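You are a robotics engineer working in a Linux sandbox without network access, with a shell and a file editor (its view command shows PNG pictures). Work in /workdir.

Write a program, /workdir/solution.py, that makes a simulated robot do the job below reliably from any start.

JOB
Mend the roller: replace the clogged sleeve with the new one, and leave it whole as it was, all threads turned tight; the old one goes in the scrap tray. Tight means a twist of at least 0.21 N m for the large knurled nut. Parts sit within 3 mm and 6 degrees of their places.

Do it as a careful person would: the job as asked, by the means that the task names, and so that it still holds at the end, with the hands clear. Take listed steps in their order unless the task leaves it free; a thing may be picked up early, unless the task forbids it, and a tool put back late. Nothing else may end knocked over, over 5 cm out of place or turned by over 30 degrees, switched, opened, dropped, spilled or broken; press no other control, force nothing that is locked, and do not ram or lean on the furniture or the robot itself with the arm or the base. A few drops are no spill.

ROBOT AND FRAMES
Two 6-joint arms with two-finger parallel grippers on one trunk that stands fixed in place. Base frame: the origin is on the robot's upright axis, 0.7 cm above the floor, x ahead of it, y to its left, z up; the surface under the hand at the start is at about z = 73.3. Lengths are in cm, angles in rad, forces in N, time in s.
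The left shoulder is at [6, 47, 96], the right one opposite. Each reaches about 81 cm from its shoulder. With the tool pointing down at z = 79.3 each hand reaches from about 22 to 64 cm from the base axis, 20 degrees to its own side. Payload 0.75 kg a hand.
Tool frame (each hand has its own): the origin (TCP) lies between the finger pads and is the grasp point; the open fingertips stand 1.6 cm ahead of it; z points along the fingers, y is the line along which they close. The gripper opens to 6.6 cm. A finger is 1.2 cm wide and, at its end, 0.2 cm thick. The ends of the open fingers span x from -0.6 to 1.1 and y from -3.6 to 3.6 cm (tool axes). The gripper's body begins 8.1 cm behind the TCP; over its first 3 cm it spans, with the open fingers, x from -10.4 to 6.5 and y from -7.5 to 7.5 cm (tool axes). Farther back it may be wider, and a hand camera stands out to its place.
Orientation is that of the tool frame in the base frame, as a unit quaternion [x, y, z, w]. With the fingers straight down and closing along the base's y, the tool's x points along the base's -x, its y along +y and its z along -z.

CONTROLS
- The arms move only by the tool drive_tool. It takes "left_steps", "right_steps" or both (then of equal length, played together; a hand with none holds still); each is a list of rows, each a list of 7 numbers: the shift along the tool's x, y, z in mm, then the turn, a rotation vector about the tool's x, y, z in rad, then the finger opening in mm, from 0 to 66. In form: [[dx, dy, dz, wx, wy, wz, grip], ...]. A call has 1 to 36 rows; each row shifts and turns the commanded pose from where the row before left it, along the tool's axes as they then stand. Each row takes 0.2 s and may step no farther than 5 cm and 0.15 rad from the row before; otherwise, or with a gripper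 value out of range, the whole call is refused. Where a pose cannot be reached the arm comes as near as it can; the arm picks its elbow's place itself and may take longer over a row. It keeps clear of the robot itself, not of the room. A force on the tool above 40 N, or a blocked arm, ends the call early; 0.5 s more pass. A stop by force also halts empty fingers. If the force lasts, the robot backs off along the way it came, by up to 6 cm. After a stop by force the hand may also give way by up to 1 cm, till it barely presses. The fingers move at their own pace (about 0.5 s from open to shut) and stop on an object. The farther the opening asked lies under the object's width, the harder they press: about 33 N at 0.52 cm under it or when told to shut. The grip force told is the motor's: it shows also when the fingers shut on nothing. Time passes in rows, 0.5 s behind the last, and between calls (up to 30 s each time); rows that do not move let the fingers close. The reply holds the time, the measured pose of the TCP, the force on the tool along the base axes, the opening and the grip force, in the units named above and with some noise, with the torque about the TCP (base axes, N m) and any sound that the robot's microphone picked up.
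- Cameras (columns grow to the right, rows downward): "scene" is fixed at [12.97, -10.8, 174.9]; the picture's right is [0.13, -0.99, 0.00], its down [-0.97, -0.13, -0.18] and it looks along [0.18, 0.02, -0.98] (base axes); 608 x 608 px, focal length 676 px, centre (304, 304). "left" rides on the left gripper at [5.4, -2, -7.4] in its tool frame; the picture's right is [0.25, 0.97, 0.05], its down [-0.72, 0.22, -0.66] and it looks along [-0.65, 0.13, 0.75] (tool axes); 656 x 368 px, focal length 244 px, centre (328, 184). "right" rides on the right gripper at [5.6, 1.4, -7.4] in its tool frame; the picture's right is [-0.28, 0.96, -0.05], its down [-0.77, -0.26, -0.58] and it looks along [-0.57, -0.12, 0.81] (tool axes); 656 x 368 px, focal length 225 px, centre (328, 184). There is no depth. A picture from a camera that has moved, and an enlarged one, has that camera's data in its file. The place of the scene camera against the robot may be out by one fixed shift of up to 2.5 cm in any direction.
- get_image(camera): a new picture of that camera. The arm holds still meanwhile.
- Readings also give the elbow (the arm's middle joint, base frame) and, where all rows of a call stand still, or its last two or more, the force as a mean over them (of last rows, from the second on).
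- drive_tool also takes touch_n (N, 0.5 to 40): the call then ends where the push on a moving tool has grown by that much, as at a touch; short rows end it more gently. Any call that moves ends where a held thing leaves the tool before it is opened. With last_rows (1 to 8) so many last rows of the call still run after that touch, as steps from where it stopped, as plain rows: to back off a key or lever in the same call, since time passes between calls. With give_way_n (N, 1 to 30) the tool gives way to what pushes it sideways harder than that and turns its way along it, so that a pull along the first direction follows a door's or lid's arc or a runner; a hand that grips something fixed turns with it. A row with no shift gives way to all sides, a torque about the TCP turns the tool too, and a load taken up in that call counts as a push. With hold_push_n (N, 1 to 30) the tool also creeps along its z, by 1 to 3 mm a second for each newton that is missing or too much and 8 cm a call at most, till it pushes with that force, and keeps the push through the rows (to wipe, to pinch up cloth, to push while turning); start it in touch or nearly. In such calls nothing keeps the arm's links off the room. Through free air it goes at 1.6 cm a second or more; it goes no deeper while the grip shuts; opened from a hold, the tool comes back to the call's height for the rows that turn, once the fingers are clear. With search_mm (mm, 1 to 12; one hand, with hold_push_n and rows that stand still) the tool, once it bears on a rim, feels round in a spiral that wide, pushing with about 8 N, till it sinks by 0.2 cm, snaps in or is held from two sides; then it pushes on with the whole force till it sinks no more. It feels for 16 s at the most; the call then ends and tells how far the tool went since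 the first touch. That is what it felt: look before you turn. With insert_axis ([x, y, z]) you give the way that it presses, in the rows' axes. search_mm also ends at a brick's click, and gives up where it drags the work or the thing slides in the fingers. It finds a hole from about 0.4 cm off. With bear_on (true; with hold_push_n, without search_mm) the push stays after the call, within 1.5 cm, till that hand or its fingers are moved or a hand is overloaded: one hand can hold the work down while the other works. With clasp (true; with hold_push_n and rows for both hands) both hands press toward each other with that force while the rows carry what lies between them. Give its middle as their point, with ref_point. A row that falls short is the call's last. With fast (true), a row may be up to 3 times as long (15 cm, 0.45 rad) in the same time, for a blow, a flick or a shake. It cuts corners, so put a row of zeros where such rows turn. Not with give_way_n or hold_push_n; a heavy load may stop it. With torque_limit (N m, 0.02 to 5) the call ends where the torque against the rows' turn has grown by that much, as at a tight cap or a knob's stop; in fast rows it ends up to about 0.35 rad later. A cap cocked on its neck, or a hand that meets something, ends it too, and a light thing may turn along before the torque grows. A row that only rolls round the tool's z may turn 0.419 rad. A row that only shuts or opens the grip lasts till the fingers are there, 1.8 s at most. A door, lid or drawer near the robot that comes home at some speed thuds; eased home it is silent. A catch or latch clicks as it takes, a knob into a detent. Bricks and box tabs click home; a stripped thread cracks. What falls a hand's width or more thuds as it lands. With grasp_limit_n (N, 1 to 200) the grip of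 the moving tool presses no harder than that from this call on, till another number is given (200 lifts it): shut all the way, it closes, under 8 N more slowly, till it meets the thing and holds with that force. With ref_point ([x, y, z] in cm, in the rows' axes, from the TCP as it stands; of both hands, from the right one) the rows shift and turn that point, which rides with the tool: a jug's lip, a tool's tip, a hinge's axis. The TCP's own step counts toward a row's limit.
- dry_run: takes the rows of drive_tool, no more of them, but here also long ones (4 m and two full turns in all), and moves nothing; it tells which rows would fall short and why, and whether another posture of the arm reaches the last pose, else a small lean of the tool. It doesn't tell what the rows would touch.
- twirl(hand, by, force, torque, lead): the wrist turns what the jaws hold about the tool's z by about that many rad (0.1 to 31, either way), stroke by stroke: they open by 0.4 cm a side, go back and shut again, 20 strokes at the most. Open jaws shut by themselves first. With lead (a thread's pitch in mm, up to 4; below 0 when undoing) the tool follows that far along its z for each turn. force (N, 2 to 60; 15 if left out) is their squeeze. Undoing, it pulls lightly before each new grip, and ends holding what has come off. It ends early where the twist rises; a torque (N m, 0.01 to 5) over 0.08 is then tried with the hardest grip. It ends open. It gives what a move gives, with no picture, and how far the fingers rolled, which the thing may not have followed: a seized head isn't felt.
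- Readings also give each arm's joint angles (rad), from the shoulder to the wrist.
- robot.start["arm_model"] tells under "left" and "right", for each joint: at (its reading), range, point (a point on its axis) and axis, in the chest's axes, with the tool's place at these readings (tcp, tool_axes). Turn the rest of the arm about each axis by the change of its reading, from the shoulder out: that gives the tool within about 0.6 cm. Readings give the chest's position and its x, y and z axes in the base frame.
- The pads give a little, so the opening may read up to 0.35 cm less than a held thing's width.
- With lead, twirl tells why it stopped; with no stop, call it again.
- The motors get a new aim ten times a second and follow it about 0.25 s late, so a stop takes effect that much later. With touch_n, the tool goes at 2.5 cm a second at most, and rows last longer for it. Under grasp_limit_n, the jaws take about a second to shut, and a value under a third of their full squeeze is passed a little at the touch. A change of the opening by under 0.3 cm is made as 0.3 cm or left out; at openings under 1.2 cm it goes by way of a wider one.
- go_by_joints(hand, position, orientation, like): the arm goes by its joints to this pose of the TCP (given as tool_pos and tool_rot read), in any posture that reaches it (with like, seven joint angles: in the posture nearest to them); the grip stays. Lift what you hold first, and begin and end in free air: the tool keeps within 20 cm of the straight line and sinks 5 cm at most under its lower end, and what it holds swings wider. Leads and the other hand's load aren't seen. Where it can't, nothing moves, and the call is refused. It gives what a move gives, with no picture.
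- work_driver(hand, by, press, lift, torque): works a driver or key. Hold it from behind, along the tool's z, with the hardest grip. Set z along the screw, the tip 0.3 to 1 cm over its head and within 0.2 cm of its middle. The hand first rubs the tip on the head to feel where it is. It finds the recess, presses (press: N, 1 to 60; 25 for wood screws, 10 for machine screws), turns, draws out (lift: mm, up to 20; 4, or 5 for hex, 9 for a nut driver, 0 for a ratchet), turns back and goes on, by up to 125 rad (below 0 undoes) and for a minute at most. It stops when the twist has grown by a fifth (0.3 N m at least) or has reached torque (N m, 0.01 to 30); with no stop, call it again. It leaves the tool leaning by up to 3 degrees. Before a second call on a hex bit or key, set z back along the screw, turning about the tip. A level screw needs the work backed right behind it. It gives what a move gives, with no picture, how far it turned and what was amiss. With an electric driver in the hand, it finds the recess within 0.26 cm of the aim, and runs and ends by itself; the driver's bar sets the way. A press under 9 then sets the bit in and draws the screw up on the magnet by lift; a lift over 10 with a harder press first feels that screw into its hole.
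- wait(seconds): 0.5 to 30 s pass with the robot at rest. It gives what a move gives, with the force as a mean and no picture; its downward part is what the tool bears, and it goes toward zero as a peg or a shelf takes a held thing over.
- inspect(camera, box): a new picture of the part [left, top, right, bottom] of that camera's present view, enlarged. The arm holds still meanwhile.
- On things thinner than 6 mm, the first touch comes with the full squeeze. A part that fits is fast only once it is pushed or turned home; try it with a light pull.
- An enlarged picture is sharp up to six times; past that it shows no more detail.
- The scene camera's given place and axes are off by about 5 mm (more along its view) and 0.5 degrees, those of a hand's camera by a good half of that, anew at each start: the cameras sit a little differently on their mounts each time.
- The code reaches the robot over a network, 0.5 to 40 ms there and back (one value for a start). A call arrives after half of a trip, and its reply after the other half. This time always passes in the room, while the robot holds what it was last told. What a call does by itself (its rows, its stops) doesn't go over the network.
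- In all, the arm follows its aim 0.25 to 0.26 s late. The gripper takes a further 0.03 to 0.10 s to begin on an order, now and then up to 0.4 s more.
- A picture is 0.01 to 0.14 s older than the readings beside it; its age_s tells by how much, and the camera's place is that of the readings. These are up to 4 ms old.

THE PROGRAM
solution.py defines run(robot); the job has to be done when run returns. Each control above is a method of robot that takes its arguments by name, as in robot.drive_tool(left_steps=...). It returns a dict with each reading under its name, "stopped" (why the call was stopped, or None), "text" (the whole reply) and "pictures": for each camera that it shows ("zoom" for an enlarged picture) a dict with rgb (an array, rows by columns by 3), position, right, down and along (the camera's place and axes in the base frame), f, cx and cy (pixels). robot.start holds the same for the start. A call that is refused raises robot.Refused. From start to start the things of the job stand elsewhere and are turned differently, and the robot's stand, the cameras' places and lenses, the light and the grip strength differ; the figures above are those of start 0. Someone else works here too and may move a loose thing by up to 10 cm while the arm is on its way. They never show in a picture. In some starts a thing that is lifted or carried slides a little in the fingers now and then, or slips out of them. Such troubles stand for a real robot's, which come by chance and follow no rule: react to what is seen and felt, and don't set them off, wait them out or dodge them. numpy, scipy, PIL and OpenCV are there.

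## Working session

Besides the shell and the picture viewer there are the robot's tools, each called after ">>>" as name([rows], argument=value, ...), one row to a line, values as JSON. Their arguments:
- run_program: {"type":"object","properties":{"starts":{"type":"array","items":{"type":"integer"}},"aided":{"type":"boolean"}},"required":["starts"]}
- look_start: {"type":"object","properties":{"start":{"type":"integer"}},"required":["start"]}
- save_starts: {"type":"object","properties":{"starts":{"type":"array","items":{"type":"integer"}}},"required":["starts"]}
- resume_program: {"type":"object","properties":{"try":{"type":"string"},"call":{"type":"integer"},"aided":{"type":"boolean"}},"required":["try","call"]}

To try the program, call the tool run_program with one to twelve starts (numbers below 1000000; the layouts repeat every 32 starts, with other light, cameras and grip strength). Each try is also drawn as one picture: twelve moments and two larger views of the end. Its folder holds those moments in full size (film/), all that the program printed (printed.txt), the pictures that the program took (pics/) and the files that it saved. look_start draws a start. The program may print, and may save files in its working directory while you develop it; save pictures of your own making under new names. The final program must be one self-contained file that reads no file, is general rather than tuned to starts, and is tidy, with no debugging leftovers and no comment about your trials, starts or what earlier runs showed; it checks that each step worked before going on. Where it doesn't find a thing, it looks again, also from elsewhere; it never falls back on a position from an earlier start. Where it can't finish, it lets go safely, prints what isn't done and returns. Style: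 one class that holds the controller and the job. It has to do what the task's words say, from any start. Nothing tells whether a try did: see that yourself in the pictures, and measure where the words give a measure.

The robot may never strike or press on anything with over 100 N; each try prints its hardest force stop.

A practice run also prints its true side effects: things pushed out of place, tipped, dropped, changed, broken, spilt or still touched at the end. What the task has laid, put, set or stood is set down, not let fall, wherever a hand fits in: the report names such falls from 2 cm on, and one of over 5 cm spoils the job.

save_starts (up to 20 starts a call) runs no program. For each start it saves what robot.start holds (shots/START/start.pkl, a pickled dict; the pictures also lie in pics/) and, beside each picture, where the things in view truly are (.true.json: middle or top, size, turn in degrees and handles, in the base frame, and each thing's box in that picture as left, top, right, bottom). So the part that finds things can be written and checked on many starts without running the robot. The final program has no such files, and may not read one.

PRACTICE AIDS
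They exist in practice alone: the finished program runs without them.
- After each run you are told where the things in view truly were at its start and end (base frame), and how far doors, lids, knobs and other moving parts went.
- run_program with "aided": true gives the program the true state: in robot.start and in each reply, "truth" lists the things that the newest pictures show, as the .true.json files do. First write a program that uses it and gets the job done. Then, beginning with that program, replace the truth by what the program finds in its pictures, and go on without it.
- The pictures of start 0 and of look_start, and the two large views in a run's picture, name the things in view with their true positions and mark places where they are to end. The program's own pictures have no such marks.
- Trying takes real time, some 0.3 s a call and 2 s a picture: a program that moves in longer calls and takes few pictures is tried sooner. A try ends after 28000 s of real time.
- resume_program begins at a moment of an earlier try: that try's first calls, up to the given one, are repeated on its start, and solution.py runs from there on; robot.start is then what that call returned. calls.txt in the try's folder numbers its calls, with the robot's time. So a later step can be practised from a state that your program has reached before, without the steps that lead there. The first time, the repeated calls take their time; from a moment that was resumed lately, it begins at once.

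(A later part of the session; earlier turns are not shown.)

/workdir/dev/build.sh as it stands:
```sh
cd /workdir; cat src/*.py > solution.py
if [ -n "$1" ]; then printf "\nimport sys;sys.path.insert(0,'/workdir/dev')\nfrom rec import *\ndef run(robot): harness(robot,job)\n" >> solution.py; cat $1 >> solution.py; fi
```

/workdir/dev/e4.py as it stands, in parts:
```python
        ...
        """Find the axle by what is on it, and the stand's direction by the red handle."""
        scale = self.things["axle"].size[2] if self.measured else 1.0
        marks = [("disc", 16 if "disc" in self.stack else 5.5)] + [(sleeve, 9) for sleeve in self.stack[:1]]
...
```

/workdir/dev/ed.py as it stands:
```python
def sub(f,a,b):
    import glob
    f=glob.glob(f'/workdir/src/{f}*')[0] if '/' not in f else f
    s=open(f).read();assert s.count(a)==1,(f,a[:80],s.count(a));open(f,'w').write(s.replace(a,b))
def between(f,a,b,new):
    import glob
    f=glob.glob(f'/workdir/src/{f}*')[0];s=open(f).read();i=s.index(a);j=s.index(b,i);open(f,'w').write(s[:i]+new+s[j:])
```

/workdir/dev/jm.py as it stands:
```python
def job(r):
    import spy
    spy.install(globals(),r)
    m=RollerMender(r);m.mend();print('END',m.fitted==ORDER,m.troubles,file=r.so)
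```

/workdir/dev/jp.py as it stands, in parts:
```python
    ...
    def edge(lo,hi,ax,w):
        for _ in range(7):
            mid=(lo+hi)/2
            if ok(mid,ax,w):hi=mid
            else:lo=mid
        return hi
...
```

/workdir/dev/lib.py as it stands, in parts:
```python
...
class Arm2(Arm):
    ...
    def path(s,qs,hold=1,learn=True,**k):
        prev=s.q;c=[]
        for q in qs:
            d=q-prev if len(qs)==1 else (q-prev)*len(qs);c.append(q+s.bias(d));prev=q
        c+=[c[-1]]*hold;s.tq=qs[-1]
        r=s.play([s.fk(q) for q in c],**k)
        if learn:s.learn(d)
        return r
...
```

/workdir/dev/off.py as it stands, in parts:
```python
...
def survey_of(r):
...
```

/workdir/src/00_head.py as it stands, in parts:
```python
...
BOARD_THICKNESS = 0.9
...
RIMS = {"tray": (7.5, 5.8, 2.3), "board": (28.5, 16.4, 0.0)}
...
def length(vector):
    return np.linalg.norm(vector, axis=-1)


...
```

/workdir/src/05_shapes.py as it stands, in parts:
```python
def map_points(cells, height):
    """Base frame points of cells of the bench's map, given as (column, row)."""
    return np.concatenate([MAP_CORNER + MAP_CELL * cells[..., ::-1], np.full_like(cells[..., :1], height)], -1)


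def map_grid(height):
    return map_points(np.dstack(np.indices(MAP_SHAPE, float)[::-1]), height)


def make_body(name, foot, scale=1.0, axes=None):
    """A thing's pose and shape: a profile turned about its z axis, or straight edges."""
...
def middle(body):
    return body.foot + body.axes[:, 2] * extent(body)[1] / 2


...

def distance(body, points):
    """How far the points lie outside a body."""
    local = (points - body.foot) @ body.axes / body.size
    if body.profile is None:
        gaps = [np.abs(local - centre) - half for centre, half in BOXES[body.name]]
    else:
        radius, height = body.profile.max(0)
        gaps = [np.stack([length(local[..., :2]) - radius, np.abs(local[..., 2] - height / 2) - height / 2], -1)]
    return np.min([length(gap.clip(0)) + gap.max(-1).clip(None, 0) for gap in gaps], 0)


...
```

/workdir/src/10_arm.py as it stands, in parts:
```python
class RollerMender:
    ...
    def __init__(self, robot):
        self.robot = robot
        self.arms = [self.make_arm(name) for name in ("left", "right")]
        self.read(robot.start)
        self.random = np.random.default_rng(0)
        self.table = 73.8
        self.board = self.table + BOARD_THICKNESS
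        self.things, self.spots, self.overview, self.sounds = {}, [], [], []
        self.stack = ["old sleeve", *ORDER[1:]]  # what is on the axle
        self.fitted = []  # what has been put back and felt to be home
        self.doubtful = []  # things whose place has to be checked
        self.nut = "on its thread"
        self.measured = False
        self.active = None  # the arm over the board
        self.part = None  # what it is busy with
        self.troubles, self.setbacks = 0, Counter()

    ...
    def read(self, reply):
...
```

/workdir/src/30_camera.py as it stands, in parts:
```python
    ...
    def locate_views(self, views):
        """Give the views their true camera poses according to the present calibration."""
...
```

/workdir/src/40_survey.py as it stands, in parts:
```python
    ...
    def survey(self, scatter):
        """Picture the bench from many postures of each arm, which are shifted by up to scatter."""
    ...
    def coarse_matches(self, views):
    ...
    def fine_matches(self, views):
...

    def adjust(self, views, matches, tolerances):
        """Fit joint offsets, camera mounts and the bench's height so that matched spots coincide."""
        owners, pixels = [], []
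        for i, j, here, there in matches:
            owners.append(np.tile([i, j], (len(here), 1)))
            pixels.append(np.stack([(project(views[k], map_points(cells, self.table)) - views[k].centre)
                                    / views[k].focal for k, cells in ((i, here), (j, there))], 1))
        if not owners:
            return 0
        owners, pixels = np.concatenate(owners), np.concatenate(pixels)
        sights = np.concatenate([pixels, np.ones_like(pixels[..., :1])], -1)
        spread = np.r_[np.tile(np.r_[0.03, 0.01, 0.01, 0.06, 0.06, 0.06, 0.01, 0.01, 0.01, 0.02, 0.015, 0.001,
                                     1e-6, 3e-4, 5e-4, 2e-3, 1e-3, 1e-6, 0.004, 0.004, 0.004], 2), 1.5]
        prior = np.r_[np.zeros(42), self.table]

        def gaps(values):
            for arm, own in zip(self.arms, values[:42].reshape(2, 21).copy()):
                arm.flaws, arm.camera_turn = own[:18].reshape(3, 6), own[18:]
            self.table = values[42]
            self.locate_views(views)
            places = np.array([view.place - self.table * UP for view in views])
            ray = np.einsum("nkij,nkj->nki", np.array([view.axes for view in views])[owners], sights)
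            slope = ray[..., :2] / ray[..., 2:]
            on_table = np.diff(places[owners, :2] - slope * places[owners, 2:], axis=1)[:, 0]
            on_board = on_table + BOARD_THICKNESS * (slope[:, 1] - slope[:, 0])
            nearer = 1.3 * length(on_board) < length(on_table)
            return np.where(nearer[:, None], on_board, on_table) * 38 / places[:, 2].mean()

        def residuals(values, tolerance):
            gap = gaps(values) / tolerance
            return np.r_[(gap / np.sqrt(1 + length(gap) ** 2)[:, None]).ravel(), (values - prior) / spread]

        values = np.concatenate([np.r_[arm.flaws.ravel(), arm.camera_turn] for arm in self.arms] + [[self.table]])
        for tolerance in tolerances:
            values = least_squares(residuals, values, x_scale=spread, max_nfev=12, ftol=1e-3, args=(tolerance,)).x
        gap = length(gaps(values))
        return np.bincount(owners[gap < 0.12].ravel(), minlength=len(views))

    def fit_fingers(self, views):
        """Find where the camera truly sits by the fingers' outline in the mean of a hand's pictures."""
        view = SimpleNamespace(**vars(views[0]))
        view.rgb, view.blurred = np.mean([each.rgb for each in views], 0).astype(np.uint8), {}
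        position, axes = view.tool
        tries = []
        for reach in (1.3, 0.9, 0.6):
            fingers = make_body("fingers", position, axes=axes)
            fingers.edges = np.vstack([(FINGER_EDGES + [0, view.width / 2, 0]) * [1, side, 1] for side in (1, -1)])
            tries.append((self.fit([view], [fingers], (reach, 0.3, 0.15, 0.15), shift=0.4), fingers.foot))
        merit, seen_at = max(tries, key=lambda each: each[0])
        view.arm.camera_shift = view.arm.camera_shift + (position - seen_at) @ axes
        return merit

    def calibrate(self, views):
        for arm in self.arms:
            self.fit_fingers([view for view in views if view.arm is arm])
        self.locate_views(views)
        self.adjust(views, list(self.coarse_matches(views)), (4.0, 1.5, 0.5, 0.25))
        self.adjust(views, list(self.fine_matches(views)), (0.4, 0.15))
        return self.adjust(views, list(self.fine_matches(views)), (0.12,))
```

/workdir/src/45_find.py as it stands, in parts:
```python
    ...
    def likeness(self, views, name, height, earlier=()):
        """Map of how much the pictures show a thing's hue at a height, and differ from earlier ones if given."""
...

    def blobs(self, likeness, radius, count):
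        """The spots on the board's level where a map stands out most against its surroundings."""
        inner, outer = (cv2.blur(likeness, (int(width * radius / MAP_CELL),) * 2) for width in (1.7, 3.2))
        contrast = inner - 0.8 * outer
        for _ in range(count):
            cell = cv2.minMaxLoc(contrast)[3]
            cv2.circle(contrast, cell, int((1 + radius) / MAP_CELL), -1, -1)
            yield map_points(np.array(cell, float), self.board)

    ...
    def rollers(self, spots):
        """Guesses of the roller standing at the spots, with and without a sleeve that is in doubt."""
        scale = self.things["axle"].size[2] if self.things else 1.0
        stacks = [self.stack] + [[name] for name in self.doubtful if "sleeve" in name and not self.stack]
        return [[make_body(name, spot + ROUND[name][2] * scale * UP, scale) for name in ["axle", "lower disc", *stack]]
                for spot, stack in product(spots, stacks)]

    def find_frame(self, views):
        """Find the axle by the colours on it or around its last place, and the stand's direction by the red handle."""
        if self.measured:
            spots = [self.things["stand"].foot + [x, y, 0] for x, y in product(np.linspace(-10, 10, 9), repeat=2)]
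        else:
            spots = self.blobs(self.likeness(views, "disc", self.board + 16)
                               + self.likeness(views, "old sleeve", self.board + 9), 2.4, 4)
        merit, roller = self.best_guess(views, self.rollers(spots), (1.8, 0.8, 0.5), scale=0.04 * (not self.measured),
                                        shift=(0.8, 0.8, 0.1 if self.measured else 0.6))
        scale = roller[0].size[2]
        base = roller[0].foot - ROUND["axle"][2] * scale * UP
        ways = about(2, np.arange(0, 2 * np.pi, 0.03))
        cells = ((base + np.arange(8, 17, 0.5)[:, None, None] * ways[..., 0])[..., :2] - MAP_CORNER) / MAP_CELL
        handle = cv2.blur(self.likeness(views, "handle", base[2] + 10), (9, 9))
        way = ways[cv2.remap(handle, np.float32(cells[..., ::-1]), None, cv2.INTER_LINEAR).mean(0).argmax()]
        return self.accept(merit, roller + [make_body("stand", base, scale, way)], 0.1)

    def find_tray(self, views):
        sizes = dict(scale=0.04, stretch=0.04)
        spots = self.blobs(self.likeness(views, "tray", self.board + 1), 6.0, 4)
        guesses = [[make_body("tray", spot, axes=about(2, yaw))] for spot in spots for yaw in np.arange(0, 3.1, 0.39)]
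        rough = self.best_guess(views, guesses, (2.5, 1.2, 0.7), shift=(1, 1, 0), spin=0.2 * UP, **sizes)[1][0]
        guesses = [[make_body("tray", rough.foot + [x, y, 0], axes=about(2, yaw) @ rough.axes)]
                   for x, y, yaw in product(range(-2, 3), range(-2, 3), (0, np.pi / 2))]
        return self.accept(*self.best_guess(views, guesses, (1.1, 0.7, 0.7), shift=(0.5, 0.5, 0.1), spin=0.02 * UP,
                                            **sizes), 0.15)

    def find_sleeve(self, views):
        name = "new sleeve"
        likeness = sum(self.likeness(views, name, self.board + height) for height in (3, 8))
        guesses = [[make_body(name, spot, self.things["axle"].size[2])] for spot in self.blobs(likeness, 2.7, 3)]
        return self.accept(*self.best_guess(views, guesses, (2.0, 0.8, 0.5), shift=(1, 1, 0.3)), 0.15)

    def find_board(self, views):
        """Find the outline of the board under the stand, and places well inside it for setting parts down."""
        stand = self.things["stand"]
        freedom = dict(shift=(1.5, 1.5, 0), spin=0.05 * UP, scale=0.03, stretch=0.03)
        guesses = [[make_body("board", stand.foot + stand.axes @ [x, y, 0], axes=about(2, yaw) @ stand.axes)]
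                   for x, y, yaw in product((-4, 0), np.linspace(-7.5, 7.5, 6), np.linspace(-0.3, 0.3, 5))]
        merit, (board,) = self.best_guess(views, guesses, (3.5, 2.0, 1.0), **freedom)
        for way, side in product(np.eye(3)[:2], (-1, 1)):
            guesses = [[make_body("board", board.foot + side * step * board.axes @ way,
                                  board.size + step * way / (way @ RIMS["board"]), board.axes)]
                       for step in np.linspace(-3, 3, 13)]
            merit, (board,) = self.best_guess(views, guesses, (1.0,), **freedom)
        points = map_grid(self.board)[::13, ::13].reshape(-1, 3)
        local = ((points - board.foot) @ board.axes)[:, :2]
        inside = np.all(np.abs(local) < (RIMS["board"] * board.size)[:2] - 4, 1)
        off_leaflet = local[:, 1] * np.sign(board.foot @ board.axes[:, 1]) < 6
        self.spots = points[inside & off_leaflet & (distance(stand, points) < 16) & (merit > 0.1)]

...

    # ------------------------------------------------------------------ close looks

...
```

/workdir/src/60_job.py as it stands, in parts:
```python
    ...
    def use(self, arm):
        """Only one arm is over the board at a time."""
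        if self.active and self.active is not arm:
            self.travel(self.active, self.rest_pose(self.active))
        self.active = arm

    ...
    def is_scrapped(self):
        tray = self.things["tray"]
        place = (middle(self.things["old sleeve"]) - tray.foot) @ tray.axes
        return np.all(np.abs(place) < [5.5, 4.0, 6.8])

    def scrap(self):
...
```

```bash
cd /workdir && export OMP_NUM_THREADS=1 OPENBLAS_NUM_THREADS=1 && rm -rf dev/src_035 && cp -r src dev/src_035 && cat > dev/e10.py <<'E'
import sys,glob,re;sys.path.insert(0,'dev')
from ed import *
sub('05','def distance(','''def inset(body, points):
    """How far the points lie inside a level rectangle, seen from above."""
    return np.min((RIMS[body.name] * body.size - np.abs((points - body.foot) @ body.axes))[..., :2], -1)


def distance(''')
sub('40','''    def adjust(self, views, matches, tolerances):
        """Fit joint offsets, camera mounts and the bench's height so that matched spots coincide."""
        owners, pixels = [], []
        for i, j, here, there in matches:
''','''    def adjust(self, views, matches, tolerances):
        """Fit joint offsets, camera mounts and the bench's height so that matched spots coincide.

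        Till the board's outline is known, a spot is taken to lie on the board where that suits it better.
        """
        owners, pixels, points = [], [], []
        for i, j, here, there in matches:
            points.append(map_points(here, self.table))
''')
sub('40','''            return 0
        owners, pixels = np.concatenate(owners), np.concatenate(pixels)
''','''            raise RuntimeError("the pictures of the bench do not match")
        owners, pixels, points = map(np.concatenate, (owners, pixels, points))
''')
sub('40','''            nearer = 1.3 * length(on_board) < length(on_table)
            return np.where(nearer[:, None]''','''            raised = inset(self.board_rim, points) > -1 if self.board_rim else 1.3 * length(on_board) < length(on_table)
            return np.where(raised[:, None]''')
sub('40','''            self.table = values[42]
''','''            self.table, self.board = values[42], values[42] + BOARD_THICKNESS
''')
sub('40','''        gap = length(gaps(values))
        return np.bincount(owners[gap < 0.12].ravel(), minlength=len(views))
''','''        return np.bincount(owners[length(gaps(values)) < 0.12].ravel(), minlength=len(views))
''')
s=open('src/40_survey.py').read();open('src/40_survey.py','w').write(s[:s.index('    def calibrate')]+'''    def calibrate(self, views):
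        """Learn where hands and cameras truly are. Returns how many spots of each picture agree with the others."""
        self.board_rim = None
        for arm in self.arms:
            self.fit_fingers([view for view in views if view.arm is arm])
        self.locate_views(views)
        self.adjust(views, self.coarse_matches(views), (4.0, 1.5, 0.5, 0.25))
        self.adjust(views, self.fine_matches(views), (0.4, 0.15))
        if self.find_frame(views, 0.05):
            self.find_board(views)
        self.adjust(views, self.fine_matches(views), (0.6, 0.3, 0.15))
        return self.adjust(views, self.fine_matches(views), (0.12,))
''')
sub('40','''        merit, seen_at = max(tries, key=lambda each: each[0])
''','''        seen_at = max(tries, key=lambda each: each[0])[1]
''')
sub('40','''@ axes
        return merit
''','''@ axes
''')
sub('10','''        self.things, self.spots''','''        self.board_rim = None
        self.things, self.spots''')
sub('45','def find_frame(self, views)','def find_frame(self, views, least=0.1)')
sub('45','scale, way)], 0.1)','scale, way)], least)')
sub('45','if self.things else 1.0','if self.measured else 1.0')
sub('45','''"""Find the outline of the board under the stand, and places well inside it for setting parts down."""''','''"""Find the outline of the board under the stand: first as a whole, then edge by edge."""''')
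between('45','        points = map_grid(self.board)[::13','    # ------------------------------------------------------------------ close looks','''        self.board_rim = board if merit > 0.1 else None
        return self.board_rim

    def look_over(self):
        """Calibrate the arms, and find the things of the job and places for setting parts down."""
        self.use(None)
        self.things = {}
        self.overview = views = self.survey(4.0 if self.overview else 0.0)
        if np.median(self.calibrate(views).reshape(2, -1), 1).min() < 15:
            raise RuntimeError("the pictures of the bench do not agree")
        if not all(find(views) for find in (self.find_frame, self.find_board, self.find_sleeve, self.find_tray)):
            raise RuntimeError("the roller, its board, the new sleeve and the tray are not all in sight")
        stand, rim = self.things["stand"], self.board_rim
        self.board = stand.foot[2]
        points = map_grid(self.board)[::13, ::13]
        toward_leaflet = (points - rim.foot) @ rim.axes[:, 1] * np.sign(rim.foot @ rim.axes[:, 1])
        self.spots = points[(inset(rim, points) > 4) & (toward_leaflet < 6) & (distance(stand, points) < 16)]

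''')
sub('45','''        spots = self.blobs(self.likeness(views, "tray", self.board + 1), 6.0, 4)
''','''        points = map_grid(self.board)
        possible = (inset(self.board_rim, points) > 2) & (distance(self.things["stand"], points) > 3)
        spots = self.blobs(self.likeness(views, "tray", self.board + 1), 6.0, 5, possible)
''')
sub('45','def blobs(self, likeness, radius, count):','def blobs(self, likeness, radius, count, possible=True):')
sub('45','contrast = inner - 0.8 * outer','contrast = np.where(possible, inner - 0.8 * outer, -1)')
sub('45','''        guesses = [[make_body(name, spot, self.things["axle"].size[2])] for spot in self.blobs(likeness, 2.7, 3)]
''','''        spots = self.blobs(likeness, 2.7, 4, inset(self.board_rim, map_grid(self.board)) > -6)
        guesses = [[make_body(name, spot, self.things["axle"].size[2])] for spot in spots]
''')
sub('60','''        tray = self.things["tray"]
        place = (middle(self.things["old sleeve"]) - tray.foot) @ tray.axes
        return np.all(np.abs(place) < [5.5, 4.0, 6.8])
''','''        sleeve = self.things["old sleeve"]
        return inset(self.things["tray"], middle(sleeve)) > 1.9 and middle(sleeve)[2] < self.board + 6.8
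''')
E
python3 dev/e10.py && cat > dev/c11.py <<'E'
exec(open('dev/off.py').read())
np.set_printoptions(precision=1)
for d in sorted(sum((glob.glob(f'runs/{a}') for a in sys.argv[1:]),[])):
    r=d[5:];m,V,T=survey_of(r);t=time.time();c=lambda n:np.array(T[n]['centre'])
    for a in m.arms:a.flaws=a.flaws*0;a.camera_turn=a.camera_turn*0;a.camera_shift=a.camera_shift*0
    m.table=73.8;m.locate_views(V);m.survey=lambda s:V;M=[];ac=m.accept;m.accept=lambda me,b,l:(M.append('%.2f'%me),ac(me,b,l))[1]
    ca=m.calibrate;N=[];m.calibrate=lambda v:(N.append(ca(v)),N[0])[1]
    try:m.look_over()
    except RuntimeError as e:print(r,e,M);continue
    bz=T['paint roller frame']['foot_top_z'][0];e=lambda a,b:(m.things[a].foot-c(b))[:2]
    print(r.ljust(12),*M,'n',N[0].min(),int(np.median(N[0])),'z %+.1f %+.1f'%(m.table+.9-bz,m.board-bz),e('axle','clogged sleeve'),e('new sleeve','new sleeve'),e('tray','scrap tray'),*[np.r_[a.flaws[0][:3]*100,a.flaws[2][1:3]*1e4] for a in m.arms],'%.0fs'%(time.time()-t),flush=True)
E
(python3 dev/c11.py 035_start43 030_start13 028_start7 035_start58 > /tmp/a.txt 2>&1 &  python3 dev/c11.py 035_start46 031_start47 031_start46 028_start1 > /tmp/b.txt 2>&1; wait); cat /tmp/a.txt /tmp/b.txt
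```

```text
028_start7   0.21 0.23 0.31 0.37 n 105 188 z -0.2 -0.0 [-0.1  0.1] [0.1 0.3] [0.  0.1] [ 3.4 -0.3  0.4  1.5  1. ] [ 1.6  1.4  0.  -2.3  2.7] 50s
030_start13  0.22 0.24 0.32 0.33 n 129 282 z +0.2 +0.5 [0.  0.1] [0.1 0.1] [0.1 0. ] [ 1.9 -0.4 -0.2 -2.3  3.4] [ 0.2  0.5 -0.6 -3.3  2.7] 54s
035_start43  0.10 0.29 0.33 0.42 n 76 176 z +0.2 +0.2 [0.3 0.4] [0.7 0.4] [0.5 0.2] [ 2.6 -0.1 -0.7 -1.3  3.2] [ 4.3  0.2 -0.9  0.8 -1. ] 54s
035_start58  0.24 0.24 0.30 0.27 n 72 246 z +0.2 +0.3 [-0.4  0.2] [-0.2  0.1] [-0.5  0.1] [ 2.1  0.7 -0.1 -4.5  4.5] [-0.6 -0.3 -0.4 -1.3  2.4] 55s
028_start1   0.23 0.22 0.25 0.30 n 177 259 z -0.2 +0.0 [ 0.1 -0.3] [ 0.1 -0.2] [-0.1 -0.4] [ 0.   0.1  0.1  0.6 -0.5] [ 2.2  0.7 -0.8  1.6 -0.2] 56s
031_start46  0.21 0.23 0.28 0.37 n 119 202 z +0.2 +0.5 [0.5 0.5] [0.8 0.5] [0.7 0.3] [ 2.5 -0.1 -0.2 -1.3  0.8] [ 1.3 -0.4 -0.4 -1.6  2.9] 57s
031_start47  0.19 0.23 0.29 0.37 n 81 182 z -0.1 +0.1 [ 0.7 -0.3] [ 0.6 -0.3] [ 0.6 -0.2] [-0.4 -0.7  0.4  2.1 -2.5] [ 0.2  0.9  0.6 -0.9 -0.7] 56s
035_start46  0.22 0.24 0.29 0.38 n 117 172 z +0.2 +0.5 [0.6 0.4] [0.8 0.4] [0.8 0.2] [ 2.5 -0.5 -0.4  0.4 -0.4] [ 1.1 -0.6 -0.1 -2.   2.9] 55s
```

```bash
cd /workdir && export OMP_NUM_THREADS=1 OPENBLAS_NUM_THREADS=1 && (python3 dev/c11.py '028_start[024568]' 028_start10 '030_start1[26789]' > /tmp/a.txt 2>&1 &  python3 dev/c11.py '031_start4[3589]' '031_start5[01]' '035_start5[3-7]' > /tmp/b.txt 2>&1; wait); cut -c1-105 /tmp/a.txt /tmp/b.txt
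```

```text
Still running in the background as job /tmp/bash_jobs.1000/2ba0eaa50cc3 (pid 8025).
```

```bash
cat /tmp/bash_jobs.1000/2ba0eaa50cc3/stdout; cd /workdir; sh dev/build.sh dev/jm.py
```

```text
028_start0   0.21 0.22 0.28 0.37 n 143 300 z -0.0 +0.3 [ 0.8 -0.3] [ 0.8 -0.3] [ 0.8 -0.2] [ 0.5  1.3 -1.
028_start10  0.21 0.21 0.26 0.32 n 207 378 z -0.2 -0.0 [ 0.2 -0.2] [ 0.1 -0.3] [-0.1 -0.2] [-1.1 -0.2  1.
028_start2   0.21 0.21 0.26 0.37 n 107 217 z +0.1 +0.4 [0.4 0.2] [0.5 0.3] [0.6 0.3] [ 0.1 -0.1 -0.3  0.4
028_start4   0.24 0.24 0.29 0.41 n 142 319 z -0.1 -0.0 [-0.1  0.3] [0.1 0.3] [ 0.1 -0. ] [ 2.1  0.   0.2 
028_start5   0.22 0.22 0.27 0.33 n 259 388 z -0.0 +0.3 [ 0.1 -0.3] [-0.2 -0.4] [-0.2 -0.2] [-2.6  0.1 -0.
028_start6   0.26 0.26 0.32 0.36 n 128 322 z -0.1 +0.0 [-0.5  0. ] [-0.5 -0.1] [-0.5 -0.1] [-1.8  1.  -1.
028_start8   0.26 0.26 0.32 0.41 n 170 363 z -0.2 -0.0 [0.1 0. ] [ 0.1 -0.2] [ 0.  -0.2] [-2.2  0.5 -0.6 
030_start12  0.25 0.26 0.32 0.38 n 169 323 z -0.0 +0.2 [-0.4 -0.5] [-0.6 -0.6] [-0.6 -0.5] [-1.  -0.7 -0.
030_start16  0.26 0.26 0.35 0.43 n 195 360 z +0.0 +0.1 [ 0.2 -0.3] [ 0.2 -0.3] [ 0.1 -0.2] [ 0.1  0.6  0.
030_start17  0.25 0.25 0.28 0.29 n 162 335 z +0.0 +0.2 [-0.  -0.2] [ 0.  -0.2] [-0.1 -0.3] [ 0.5  0.5 -0.
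030_start18  0.19 0.20 0.29 0.37 n 119 231 z -0.0 +0.1 [0.1 0.7] [0.2 0.8] [0.2 0.5] [ 0.9  0.4  1.5 -4.1
030_start19  0.26 0.26 0.31 0.38 n 195 274 z -0.2 -0.1 [0.1 0.5] [0.4 0.4] [0.2 0.2] [ 0.8  0.3  1.   0.7
031_start43  0.28 0.28 0.33 0.41 n 67 202 z +0.2 +0.3 [0.3 0.4] [0.6 0.4] [0.5 0.2] [ 2.5 -0.2 -0.1 -0.9 
031_start45  0.24 0.24 0.32 0.36 n 185 287 z +0.2 +0.5 [-0.   0.2] [0.1 0.2] [0.1 0. ] [ 2.  -0.2 -0.3 -3
031_start48  0.22 0.22 0.29 0.38 n 177 351 z +0.0 +0.2 [ 0.1 -0.1] [ 0.1 -0.1] [ 0. -0.] [ 0.2  0.1  1.1 
031_start49  0.25 0.25 0.27 0.31 n 188 355 z +0.0 +0.3 [-0.1 -0.2] [-0.  -0.2] [-0.2 -0.3] [ 0.5 -0.  -0.
031_start50  0.20 0.20 0.29 0.37 n 79 285 z +0.1 +0.3 [0.1 0.5] [0.2 0.6] [0.2 0.5] [ 0.8  0.1  0.5 -1.9 
031_start51  0.27 0.27 0.33 0.41 n 141 233 z -0.2 -0.0 [0.  0.6] [0.4 0.6] [0.2 0.4] [ 0.7  1.1 -0.4 -1.8
035_start53  0.22 0.22 0.28 0.34 n 139 356 z -0.1 +0.1 [-0.1  0.3] [-0.   0.2] [-0.   0.1] [-0.7  2.1 -2.
035_start54  0.26 0.26 0.29 0.35 n 135 292 z +0.0 +0.2 [ 0.2 -0.2] [ 0.2 -0.4] [-0.  -0.3] [-1.7  1.1 -1.
035_start55  0.24 0.24 0.31 0.39 n 140 431 z +0.1 +0.4 [ 0.9 -0.6] [ 0.6 -0.9] [ 0.5 -0.5] [-2.6 -0.4 -2.
035_start56  0.25 0.25 0.29 0.38 n 96 232 z -0.1 +0.2 [0.3 0.2] [0.3 0.3] [0.4 0.2] [ 1.5  0.8 -0.9 -1.4 
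035_start57  0.25 0.25 0.28 0.36 n 144 295 z +0.1 +0.3 [-0. -0.] [-0. -0.] [-0.1 -0.1] [ 0.2  0.2 -0.1 -2
```

>>> run_program(starts=[59,60,62,63,93,64,65,67,70,73], aided=true)

```text
start 59: the program ran to its end; ended at 1232 s after 992 calls; force stops 0; side effects: none; picture: runs/036_start59/film.png
truly, at the start (base frame, cm): new sleeve middle [50.5, -11.8, 80.0], turned 5.0 degrees; blue end disc middle [45.8, 6.5, 89.1], turned -106.0 degrees; steel bush middle [45.8, 6.5, 90.7], turned -106.0 degrees; large knurled nut middle [45.8, 6.5, 92.3], turned 153.0 degrees; black tip cap middle [45.8, 6.5, 94.4], turned -106.0 degrees; clogged sleeve middle [45.8, 6.5, 84.6], turned -106.0 degrees; scrap top [34.7, -16.1, 75.8], turned 90.0 degrees; scrap tray middle [34.7, -16.1, 76.6], turned 90.0 degrees; paint roller frame middle [47.7, 13.4, 84.9], turned -106.0 degrees; roller job board middle [44.1, 3.7, 75.0], turned -93.0 degrees
truly, at the end (base frame, cm): new sleeve middle [44.6, 6.5, 84.6], turned 98.0 degrees; blue end disc middle [44.6, 6.5, 89.2], turned -111.0 degrees; steel bush middle [44.6, 6.5, 90.7], turned -113.0 degrees; large knurled nut middle [44.6, 6.4, 92.2], turned -69.0 degrees; black tip cap middle [44.6, 6.4, 94.4], turned -105.0 degrees; clogged sleeve middle [34.6, -16.0, 80.4], turned -121.0 degrees; scrap top [34.7, -16.1, 75.8], turned 90.0 degrees
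put_on: the nut slipped out of the fingers #650
END True 1

start 60: the program ran to its end; ended at 1199 s after 1028 calls; force stops 0; side effects: none; picture: runs/036_start60/film.png
truly, at the start (base frame, cm): new sleeve middle [48.8, -9.4, 79.4], turned 91.0 degrees; blue end disc middle [40.4, 2.8, 89.9], turned -87.0 degrees; steel bush middle [40.4, 2.8, 91.7], turned -87.0 degrees; large knurled nut middle [40.4, 2.8, 93.4], turned -86.0 degrees; black tip cap middle [40.4, 2.8, 95.9], turned -87.0 degrees; clogged sleeve middle [40.4, 2.8, 84.7], turned -87.0 degrees; scrap top [29.1, -19.6, 74.6], turned 94.0 degrees; paint roller frame middle [39.9, 11.0, 85.0], turned -87.0 degrees; scrap tray middle [29.1, -19.6, 75.4], turned 94.0 degrees; roller job board middle [36.1, 0.4, 73.7], turned -88.0 degrees
truly, at the end (base frame, cm): blue end disc middle [39.9, 2.9, 79.5], turned -86.0 degrees; new sleeve middle [39.9, 2.9, 84.7], turned 104.0 degrees; blue end disc middle [39.9, 2.9, 89.9], turned -87.0 degrees; steel bush middle [39.9, 2.9, 91.7], turned -84.0 degrees; large knurled nut middle [39.9, 2.8, 93.4], turned 111.0 degrees; black tip cap middle [39.9, 2.8, 95.9], turned -94.0 degrees; clogged sleeve middle [29.0, -19.7, 79.9], turned -86.0 degrees; scrap top [29.0, -19.6, 74.6], turned 94.0 degrees
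END True 0

start 62: the program ran to its end; ended at 1163 s after 1021 calls; force stops 0; side effects: none; picture: runs/036_start62/film.png
truly, at the start (base frame, cm): blue end disc middle [37.5, 1.9, 79.9], turned -89.0 degrees; new sleeve middle [46.6, -2.5, 79.8], turned 113.0 degrees; blue end disc middle [37.5, 1.9, 90.3], turned -89.0 degrees; steel bush middle [37.5, 1.9, 92.2], turned -89.0 degrees; large knurled nut middle [37.5, 1.9, 94.0], turned -79.0 degrees; black tip cap middle [37.5, 1.9, 96.4], turned -89.0 degrees; clogged sleeve middle [37.5, 1.9, 85.1], turned -89.0 degrees; scrap top [27.8, -18.0, 74.8], turned 91.0 degrees; paint roller frame middle [37.4, 10.1, 85.4], turned -89.0 degrees; scrap tray middle [27.8, -18.0, 75.6], turned 91.0 degrees; roller job board middle [33.4, 0.5, 74.0], turned -85.0 degrees
truly, at the end (base frame, cm): blue end disc middle [37.2, 1.9, 79.9], turned -91.0 degrees; new sleeve middle [37.2, 2.0, 85.1], turned 111.0 degrees; blue end disc middle [37.2, 1.9, 90.3], turned -159.0 degrees; steel bush middle [37.2, 1.9, 92.1], turned -89.0 degrees; large knurled nut middle [37.2, 1.8, 93.8], turned -117.0 degrees; black tip cap middle [37.2, 1.8, 96.4], turned -96.0 degrees; clogged sleeve middle [27.7, -18.0, 80.2], turned -97.0 degrees; scrap top [27.8, -18.0, 74.8], turned 91.0 degrees
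END True 0

start 63: the program ran to its end; ended at 1261 s after 1061 calls; force stops 0; side effects: none; picture: runs/036_start63/film.png
truly, at the start (base frame, cm): blue end disc middle [42.2, 3.4, 80.2], turned -114.0 degrees; new sleeve middle [39.9, -10.8, 80.1], turned -124.0 degrees; blue end disc middle [42.2, 3.4, 90.3], turned -114.0 degrees; steel bush middle [42.2, 3.4, 92.1], turned -114.0 degrees; large knurled nut middle [42.2, 3.4, 94.0], turned 90.0 degrees; black tip cap middle [42.2, 3.4, 96.2], turned -114.0 degrees; clogged sleeve middle [42.2, 3.4, 85.3], turned -114.0 degrees; scrap top [29.3, -16.4, 75.3], turned 85.0 degrees; scrap tray middle [29.3, -16.4, 76.1], turned 85.0 degrees; paint roller frame middle [45.6, 10.7, 85.5], turned -114.0 degrees; roller job board middle [39.1, 2.4, 74.5], turned -95.0 degrees
truly, at the end (base frame, cm): blue end disc middle [41.8, 3.4, 80.2], turned -116.0 degrees; new sleeve middle [41.8, 3.5, 85.2], turned -103.0 degrees; blue end disc middle [41.8, 3.4, 90.3], turned -116.0 degrees; steel bush middle [41.8, 3.4, 92.1], turned -122.0 degrees; large knurled nut middle [41.8, 3.4, 93.7], turned -58.0 degrees; black tip cap middle [41.8, 3.4, 96.2], turned -108.0 degrees; clogged sleeve middle [29.3, -16.4, 80.5], turned -129.0 degrees; scrap top [29.4, -16.4, 75.3], turned 85.0 degrees
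put_on: the new sleeve is not where it was #438
screw_on: the left hand is held up #889
END True 2

start 93: the program ran to its end; ended at 1213 s after 988 calls; force stops 0; side effects: none; picture: runs/036_start93/film.png
truly, at the start (base frame, cm): blue end disc middle [38.3, 4.4, 80.0], turned -89.0 degrees; new sleeve middle [35.8, -13.1, 79.9], turned 164.0 degrees; blue end disc middle [38.3, 4.3, 89.2], turned -89.0 degrees; steel bush middle [38.3, 4.3, 90.8], turned -89.0 degrees; large knurled nut middle [38.3, 4.4, 92.3], turned -89.0 degrees; black tip cap middle [38.3, 4.4, 94.5], turned -89.0 degrees; clogged sleeve middle [38.3, 4.3, 84.6], turned -89.0 degrees; scrap top [25.8, -15.6, 75.7], turned 85.0 degrees; paint roller frame middle [38.2, 11.6, 84.9], turned -89.0 degrees; scrap tray middle [25.8, -15.6, 76.5], turned 85.0 degrees; roller job board middle [34.9, 1.8, 74.8], turned -95.0 degrees; roller leaflet middle [67.8, 9.2, 87.6], turned -84.0 degrees
truly, at the end (base frame, cm): blue end disc middle [38.2, 4.2, 80.0], turned -90.0 degrees; new sleeve middle [38.2, 4.2, 84.6], turned 177.0 degrees; blue end disc middle [38.2, 4.2, 89.2], turned -91.0 degrees; steel bush middle [38.2, 4.2, 90.8], turned -101.0 degrees; large knurled nut middle [38.2, 4.2, 92.3], turned -136.0 degrees; black tip cap middle [38.2, 4.2, 94.5], turned -82.0 degrees; clogged sleeve middle [25.9, -15.7, 80.4], turned -103.0 degrees; scrap top [25.8, -15.6, 75.7], turned 85.0 degrees
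END True 0

start 64: the program ran to its end; ended at 1213 s after 1020 calls; force stops 0; side effects: none; picture: runs/036_start64/film.png
truly, at the start (base frame, cm): blue end disc middle [37.2, -2.4, 79.1], turned -86.0 degrees; new sleeve middle [39.5, -22.4, 79.1], turned -85.0 degrees; blue end disc middle [37.2, -2.4, 88.6], turned -86.0 degrees; steel bush middle [37.2, -2.4, 90.2], turned -86.0 degrees; large knurled nut middle [37.2, -2.4, 92.0], turned 149.0 degrees; black tip cap middle [37.2, -2.4, 94.1], turned -86.0 degrees; clogged sleeve middle [37.2, -2.4, 83.9], turned -86.0 degrees; scrap top [26.4, -21.8, 74.7], turned 86.0 degrees; paint roller frame middle [36.7, 5.1, 84.1], turned -86.0 degrees; scrap tray middle [26.4, -21.8, 75.5], turned 86.0 degrees; roller job board middle [34.2, -5.0, 73.8], turned -93.0 degrees; roller leaflet middle [68.9, -6.6, 86.6], turned -79.0 degrees
truly, at the end (base frame, cm): blue end disc middle [36.8, -2.4, 79.2], turned -89.0 degrees; new sleeve middle [36.9, -2.4, 83.9], turned -59.0 degrees; blue end disc middle [36.9, -2.5, 88.6], turned -87.0 degrees; steel bush middle [36.9, -2.5, 90.2], turned -101.0 degrees; large knurled nut middle [36.8, -2.5, 91.8], turned -66.0 degrees; black tip cap middle [36.8, -2.5, 94.1], turned -88.0 degrees; clogged sleeve middle [26.4, -21.7, 79.5], turned -101.0 degrees; scrap top [26.5, -21.8, 74.7], turned 86.0 degrees
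put_on: the new sleeve is not where it was #452
END True 1

start 65: the program ran to its end; ended at 1161 s after 1003 calls; force stops 1, the hardest at 40 N; side effects: none; picture: runs/036_start65/film.png
truly, at the start (base frame, cm): blue end disc middle [46.5, 6.9, 79.6], turned -41.0 degrees; new sleeve middle [46.9, 20.6, 79.5], turned 96.0 degrees; blue end disc middle [46.5, 6.9, 89.3], turned -41.0 degrees; steel bush middle [46.5, 6.9, 91.0], turned -41.0 degrees; large knurled nut middle [46.5, 6.9, 92.7], turned -1.0 degrees; black tip cap middle [46.5, 6.9, 94.9], turned -41.0 degrees; clogged sleeve middle [46.5, 6.9, 84.5], turned -41.0 degrees; scrap top [47.6, -16.7, 75.0], turned 130.0 degrees; paint roller frame middle [40.7, 12.0, 84.7], turned -41.0 degrees; roller job board middle [42.2, 2.4, 74.2], turned -50.0 degrees; scrap tray middle [47.6, -16.7, 75.8], turned 130.0 degrees; roller leaflet middle [67.5, 23.3, 87.0], turned -48.0 degrees
truly, at the end (base frame, cm): blue end disc middle [46.6, 7.0, 79.6], turned -42.0 degrees; new sleeve middle [46.6, 6.9, 84.5], turned 88.0 degrees; blue end disc middle [46.5, 7.0, 89.3], turned -32.0 degrees; steel bush middle [46.5, 7.0, 91.0], turned -42.0 degrees; large knurled nut middle [46.5, 7.0, 92.6], turned -132.0 degrees; black tip cap middle [46.5, 7.0, 94.9], turned -40.0 degrees; clogged sleeve middle [47.7, -16.2, 79.9], turned -162.0 degrees; scrap top [47.6, -16.7, 75.0], turned 130.0 degrees
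unscrew: the left arm was stopped #175
END True 1

start 67: the program ran to its end; ended at 1416 s after 1164 calls; force stops 0; side effects: none; picture: runs/036_start67/film.png
truly, at the start (base frame, cm): blue end disc middle [40.6, 3.8, 80.5], turned -85.0 degrees; new sleeve middle [49.3, -3.4, 80.4], turned 74.0 degrees; blue end disc middle [40.6, 3.8, 90.6], turned -85.0 degrees; steel bush middle [40.6, 3.8, 92.4], turned -85.0 degrees; large knurled nut middle [40.6, 3.8, 94.0], turned -85.0 degrees; black tip cap middle [40.6, 3.8, 96.4], turned -85.0 degrees; clogged sleeve middle [40.6, 3.8, 85.6], turned -85.0 degrees; scrap top [36.3, -14.7, 75.6], turned -93.0 degrees; paint roller frame middle [39.9, 11.8, 85.8], turned -85.0 degrees; scrap tray middle [36.3, -14.7, 76.4], turned -93.0 degrees; roller job board middle [35.6, 1.8, 74.8], turned -92.0 degrees
truly, at the end (base frame, cm): blue end disc middle [40.0, 3.8, 80.5], turned -84.0 degrees; new sleeve middle [40.0, 3.9, 85.5], turned 80.0 degrees; blue end disc middle [40.0, 3.8, 90.6], turned -85.0 degrees; steel bush middle [40.1, 3.9, 92.3], turned -76.0 degrees; large knurled nut middle [40.0, 3.9, 94.0], turned -155.0 degrees; black tip cap middle [40.0, 3.9, 96.4], turned -91.0 degrees; clogged sleeve middle [36.3, -14.9, 80.8], turned -98.0 degrees; scrap top [36.3, -14.7, 75.6], turned -93.0 degrees
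put_on: the new sleeve is not where it was #492
END True 1

start 70: the program ran to its end; ended at 1212 s after 1019 calls; force stops 0; side effects: none; picture: runs/036_start70/film.png
truly, at the start (base frame, cm): new sleeve middle [41.8, -12.4, 79.9], turned 100.0 degrees; blue end disc middle [36.4, 3.9, 90.0], turned -93.0 degrees; steel bush middle [36.4, 3.9, 91.7], turned -93.0 degrees; large knurled nut middle [36.4, 3.9, 93.3], turned -93.0 degrees; black tip cap middle [36.4, 3.9, 95.7], turned -93.0 degrees; clogged sleeve middle [36.4, 3.9, 85.0], turned -93.0 degrees; scrap top [27.2, -16.8, 75.2], turned 78.0 degrees; paint roller frame middle [36.8, 11.8, 85.2], turned -93.0 degrees; scrap tray middle [27.2, -16.8, 76.0], turned 78.0 degrees; roller job board middle [33.8, 1.5, 74.3], turned -93.0 degrees
truly, at the end (base frame, cm): new sleeve middle [35.8, 4.1, 85.0], turned 113.0 degrees; blue end disc middle [35.7, 4.0, 89.9], turned -98.0 degrees; steel bush middle [35.7, 4.0, 91.7], turned -96.0 degrees; large knurled nut middle [35.7, 4.0, 93.3], turned 17.0 degrees; black tip cap middle [35.7, 4.0, 95.7], turned -111.0 degrees; clogged sleeve middle [27.4, -16.9, 80.3], turned -108.0 degrees
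END True 0

start 73: the program ran to its end; ended at 1183 s after 937 calls; force stops 0; side effects: none; picture: runs/036_start73/film.png
truly, at the start (base frame, cm): blue end disc middle [41.1, -9.1, 80.0], turned -86.0 degrees; new sleeve middle [50.3, -20.5, 80.0], turned -135.0 degrees; blue end disc middle [41.1, -9.1, 89.4], turned -86.0 degrees; steel bush middle [41.1, -9.1, 91.0], turned -86.0 degrees; large knurled nut middle [41.1, -9.1, 92.8], turned -33.0 degrees; black tip cap middle [41.1, -9.1, 94.8], turned -86.0 degrees; clogged sleeve middle [41.1, -9.1, 84.7], turned -86.0 degrees; scrap top [27.7, -29.2, 75.6], turned 92.0 degrees; paint roller frame middle [40.6, -1.7, 85.0], turned -86.0 degrees; roller job board middle [35.7, -9.2, 74.8], turned -91.0 degrees; scrap tray middle [27.7, -29.2, 76.4], turned 92.0 degrees
truly, at the end (base frame, cm): blue end disc middle [41.2, -9.5, 80.1], turned -85.0 degrees; new sleeve middle [41.2, -9.5, 84.7], turned -113.0 degrees; blue end disc middle [41.2, -9.5, 89.4], turned -101.0 degrees; steel bush middle [41.2, -9.5, 91.0], turned -82.0 degrees; large knurled nut middle [41.1, -9.5, 92.6], turned -2.0 degrees; black tip cap middle [41.1, -9.5, 94.8], turned -81.0 degrees; clogged sleeve middle [27.7, -29.0, 80.4], turned -98.0 degrees; scrap top [27.7, -29.1, 75.6], turned 92.0 degrees; scrap tray middle [27.7, -29.1, 76.4], turned 92.0 degrees
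END True 0
```

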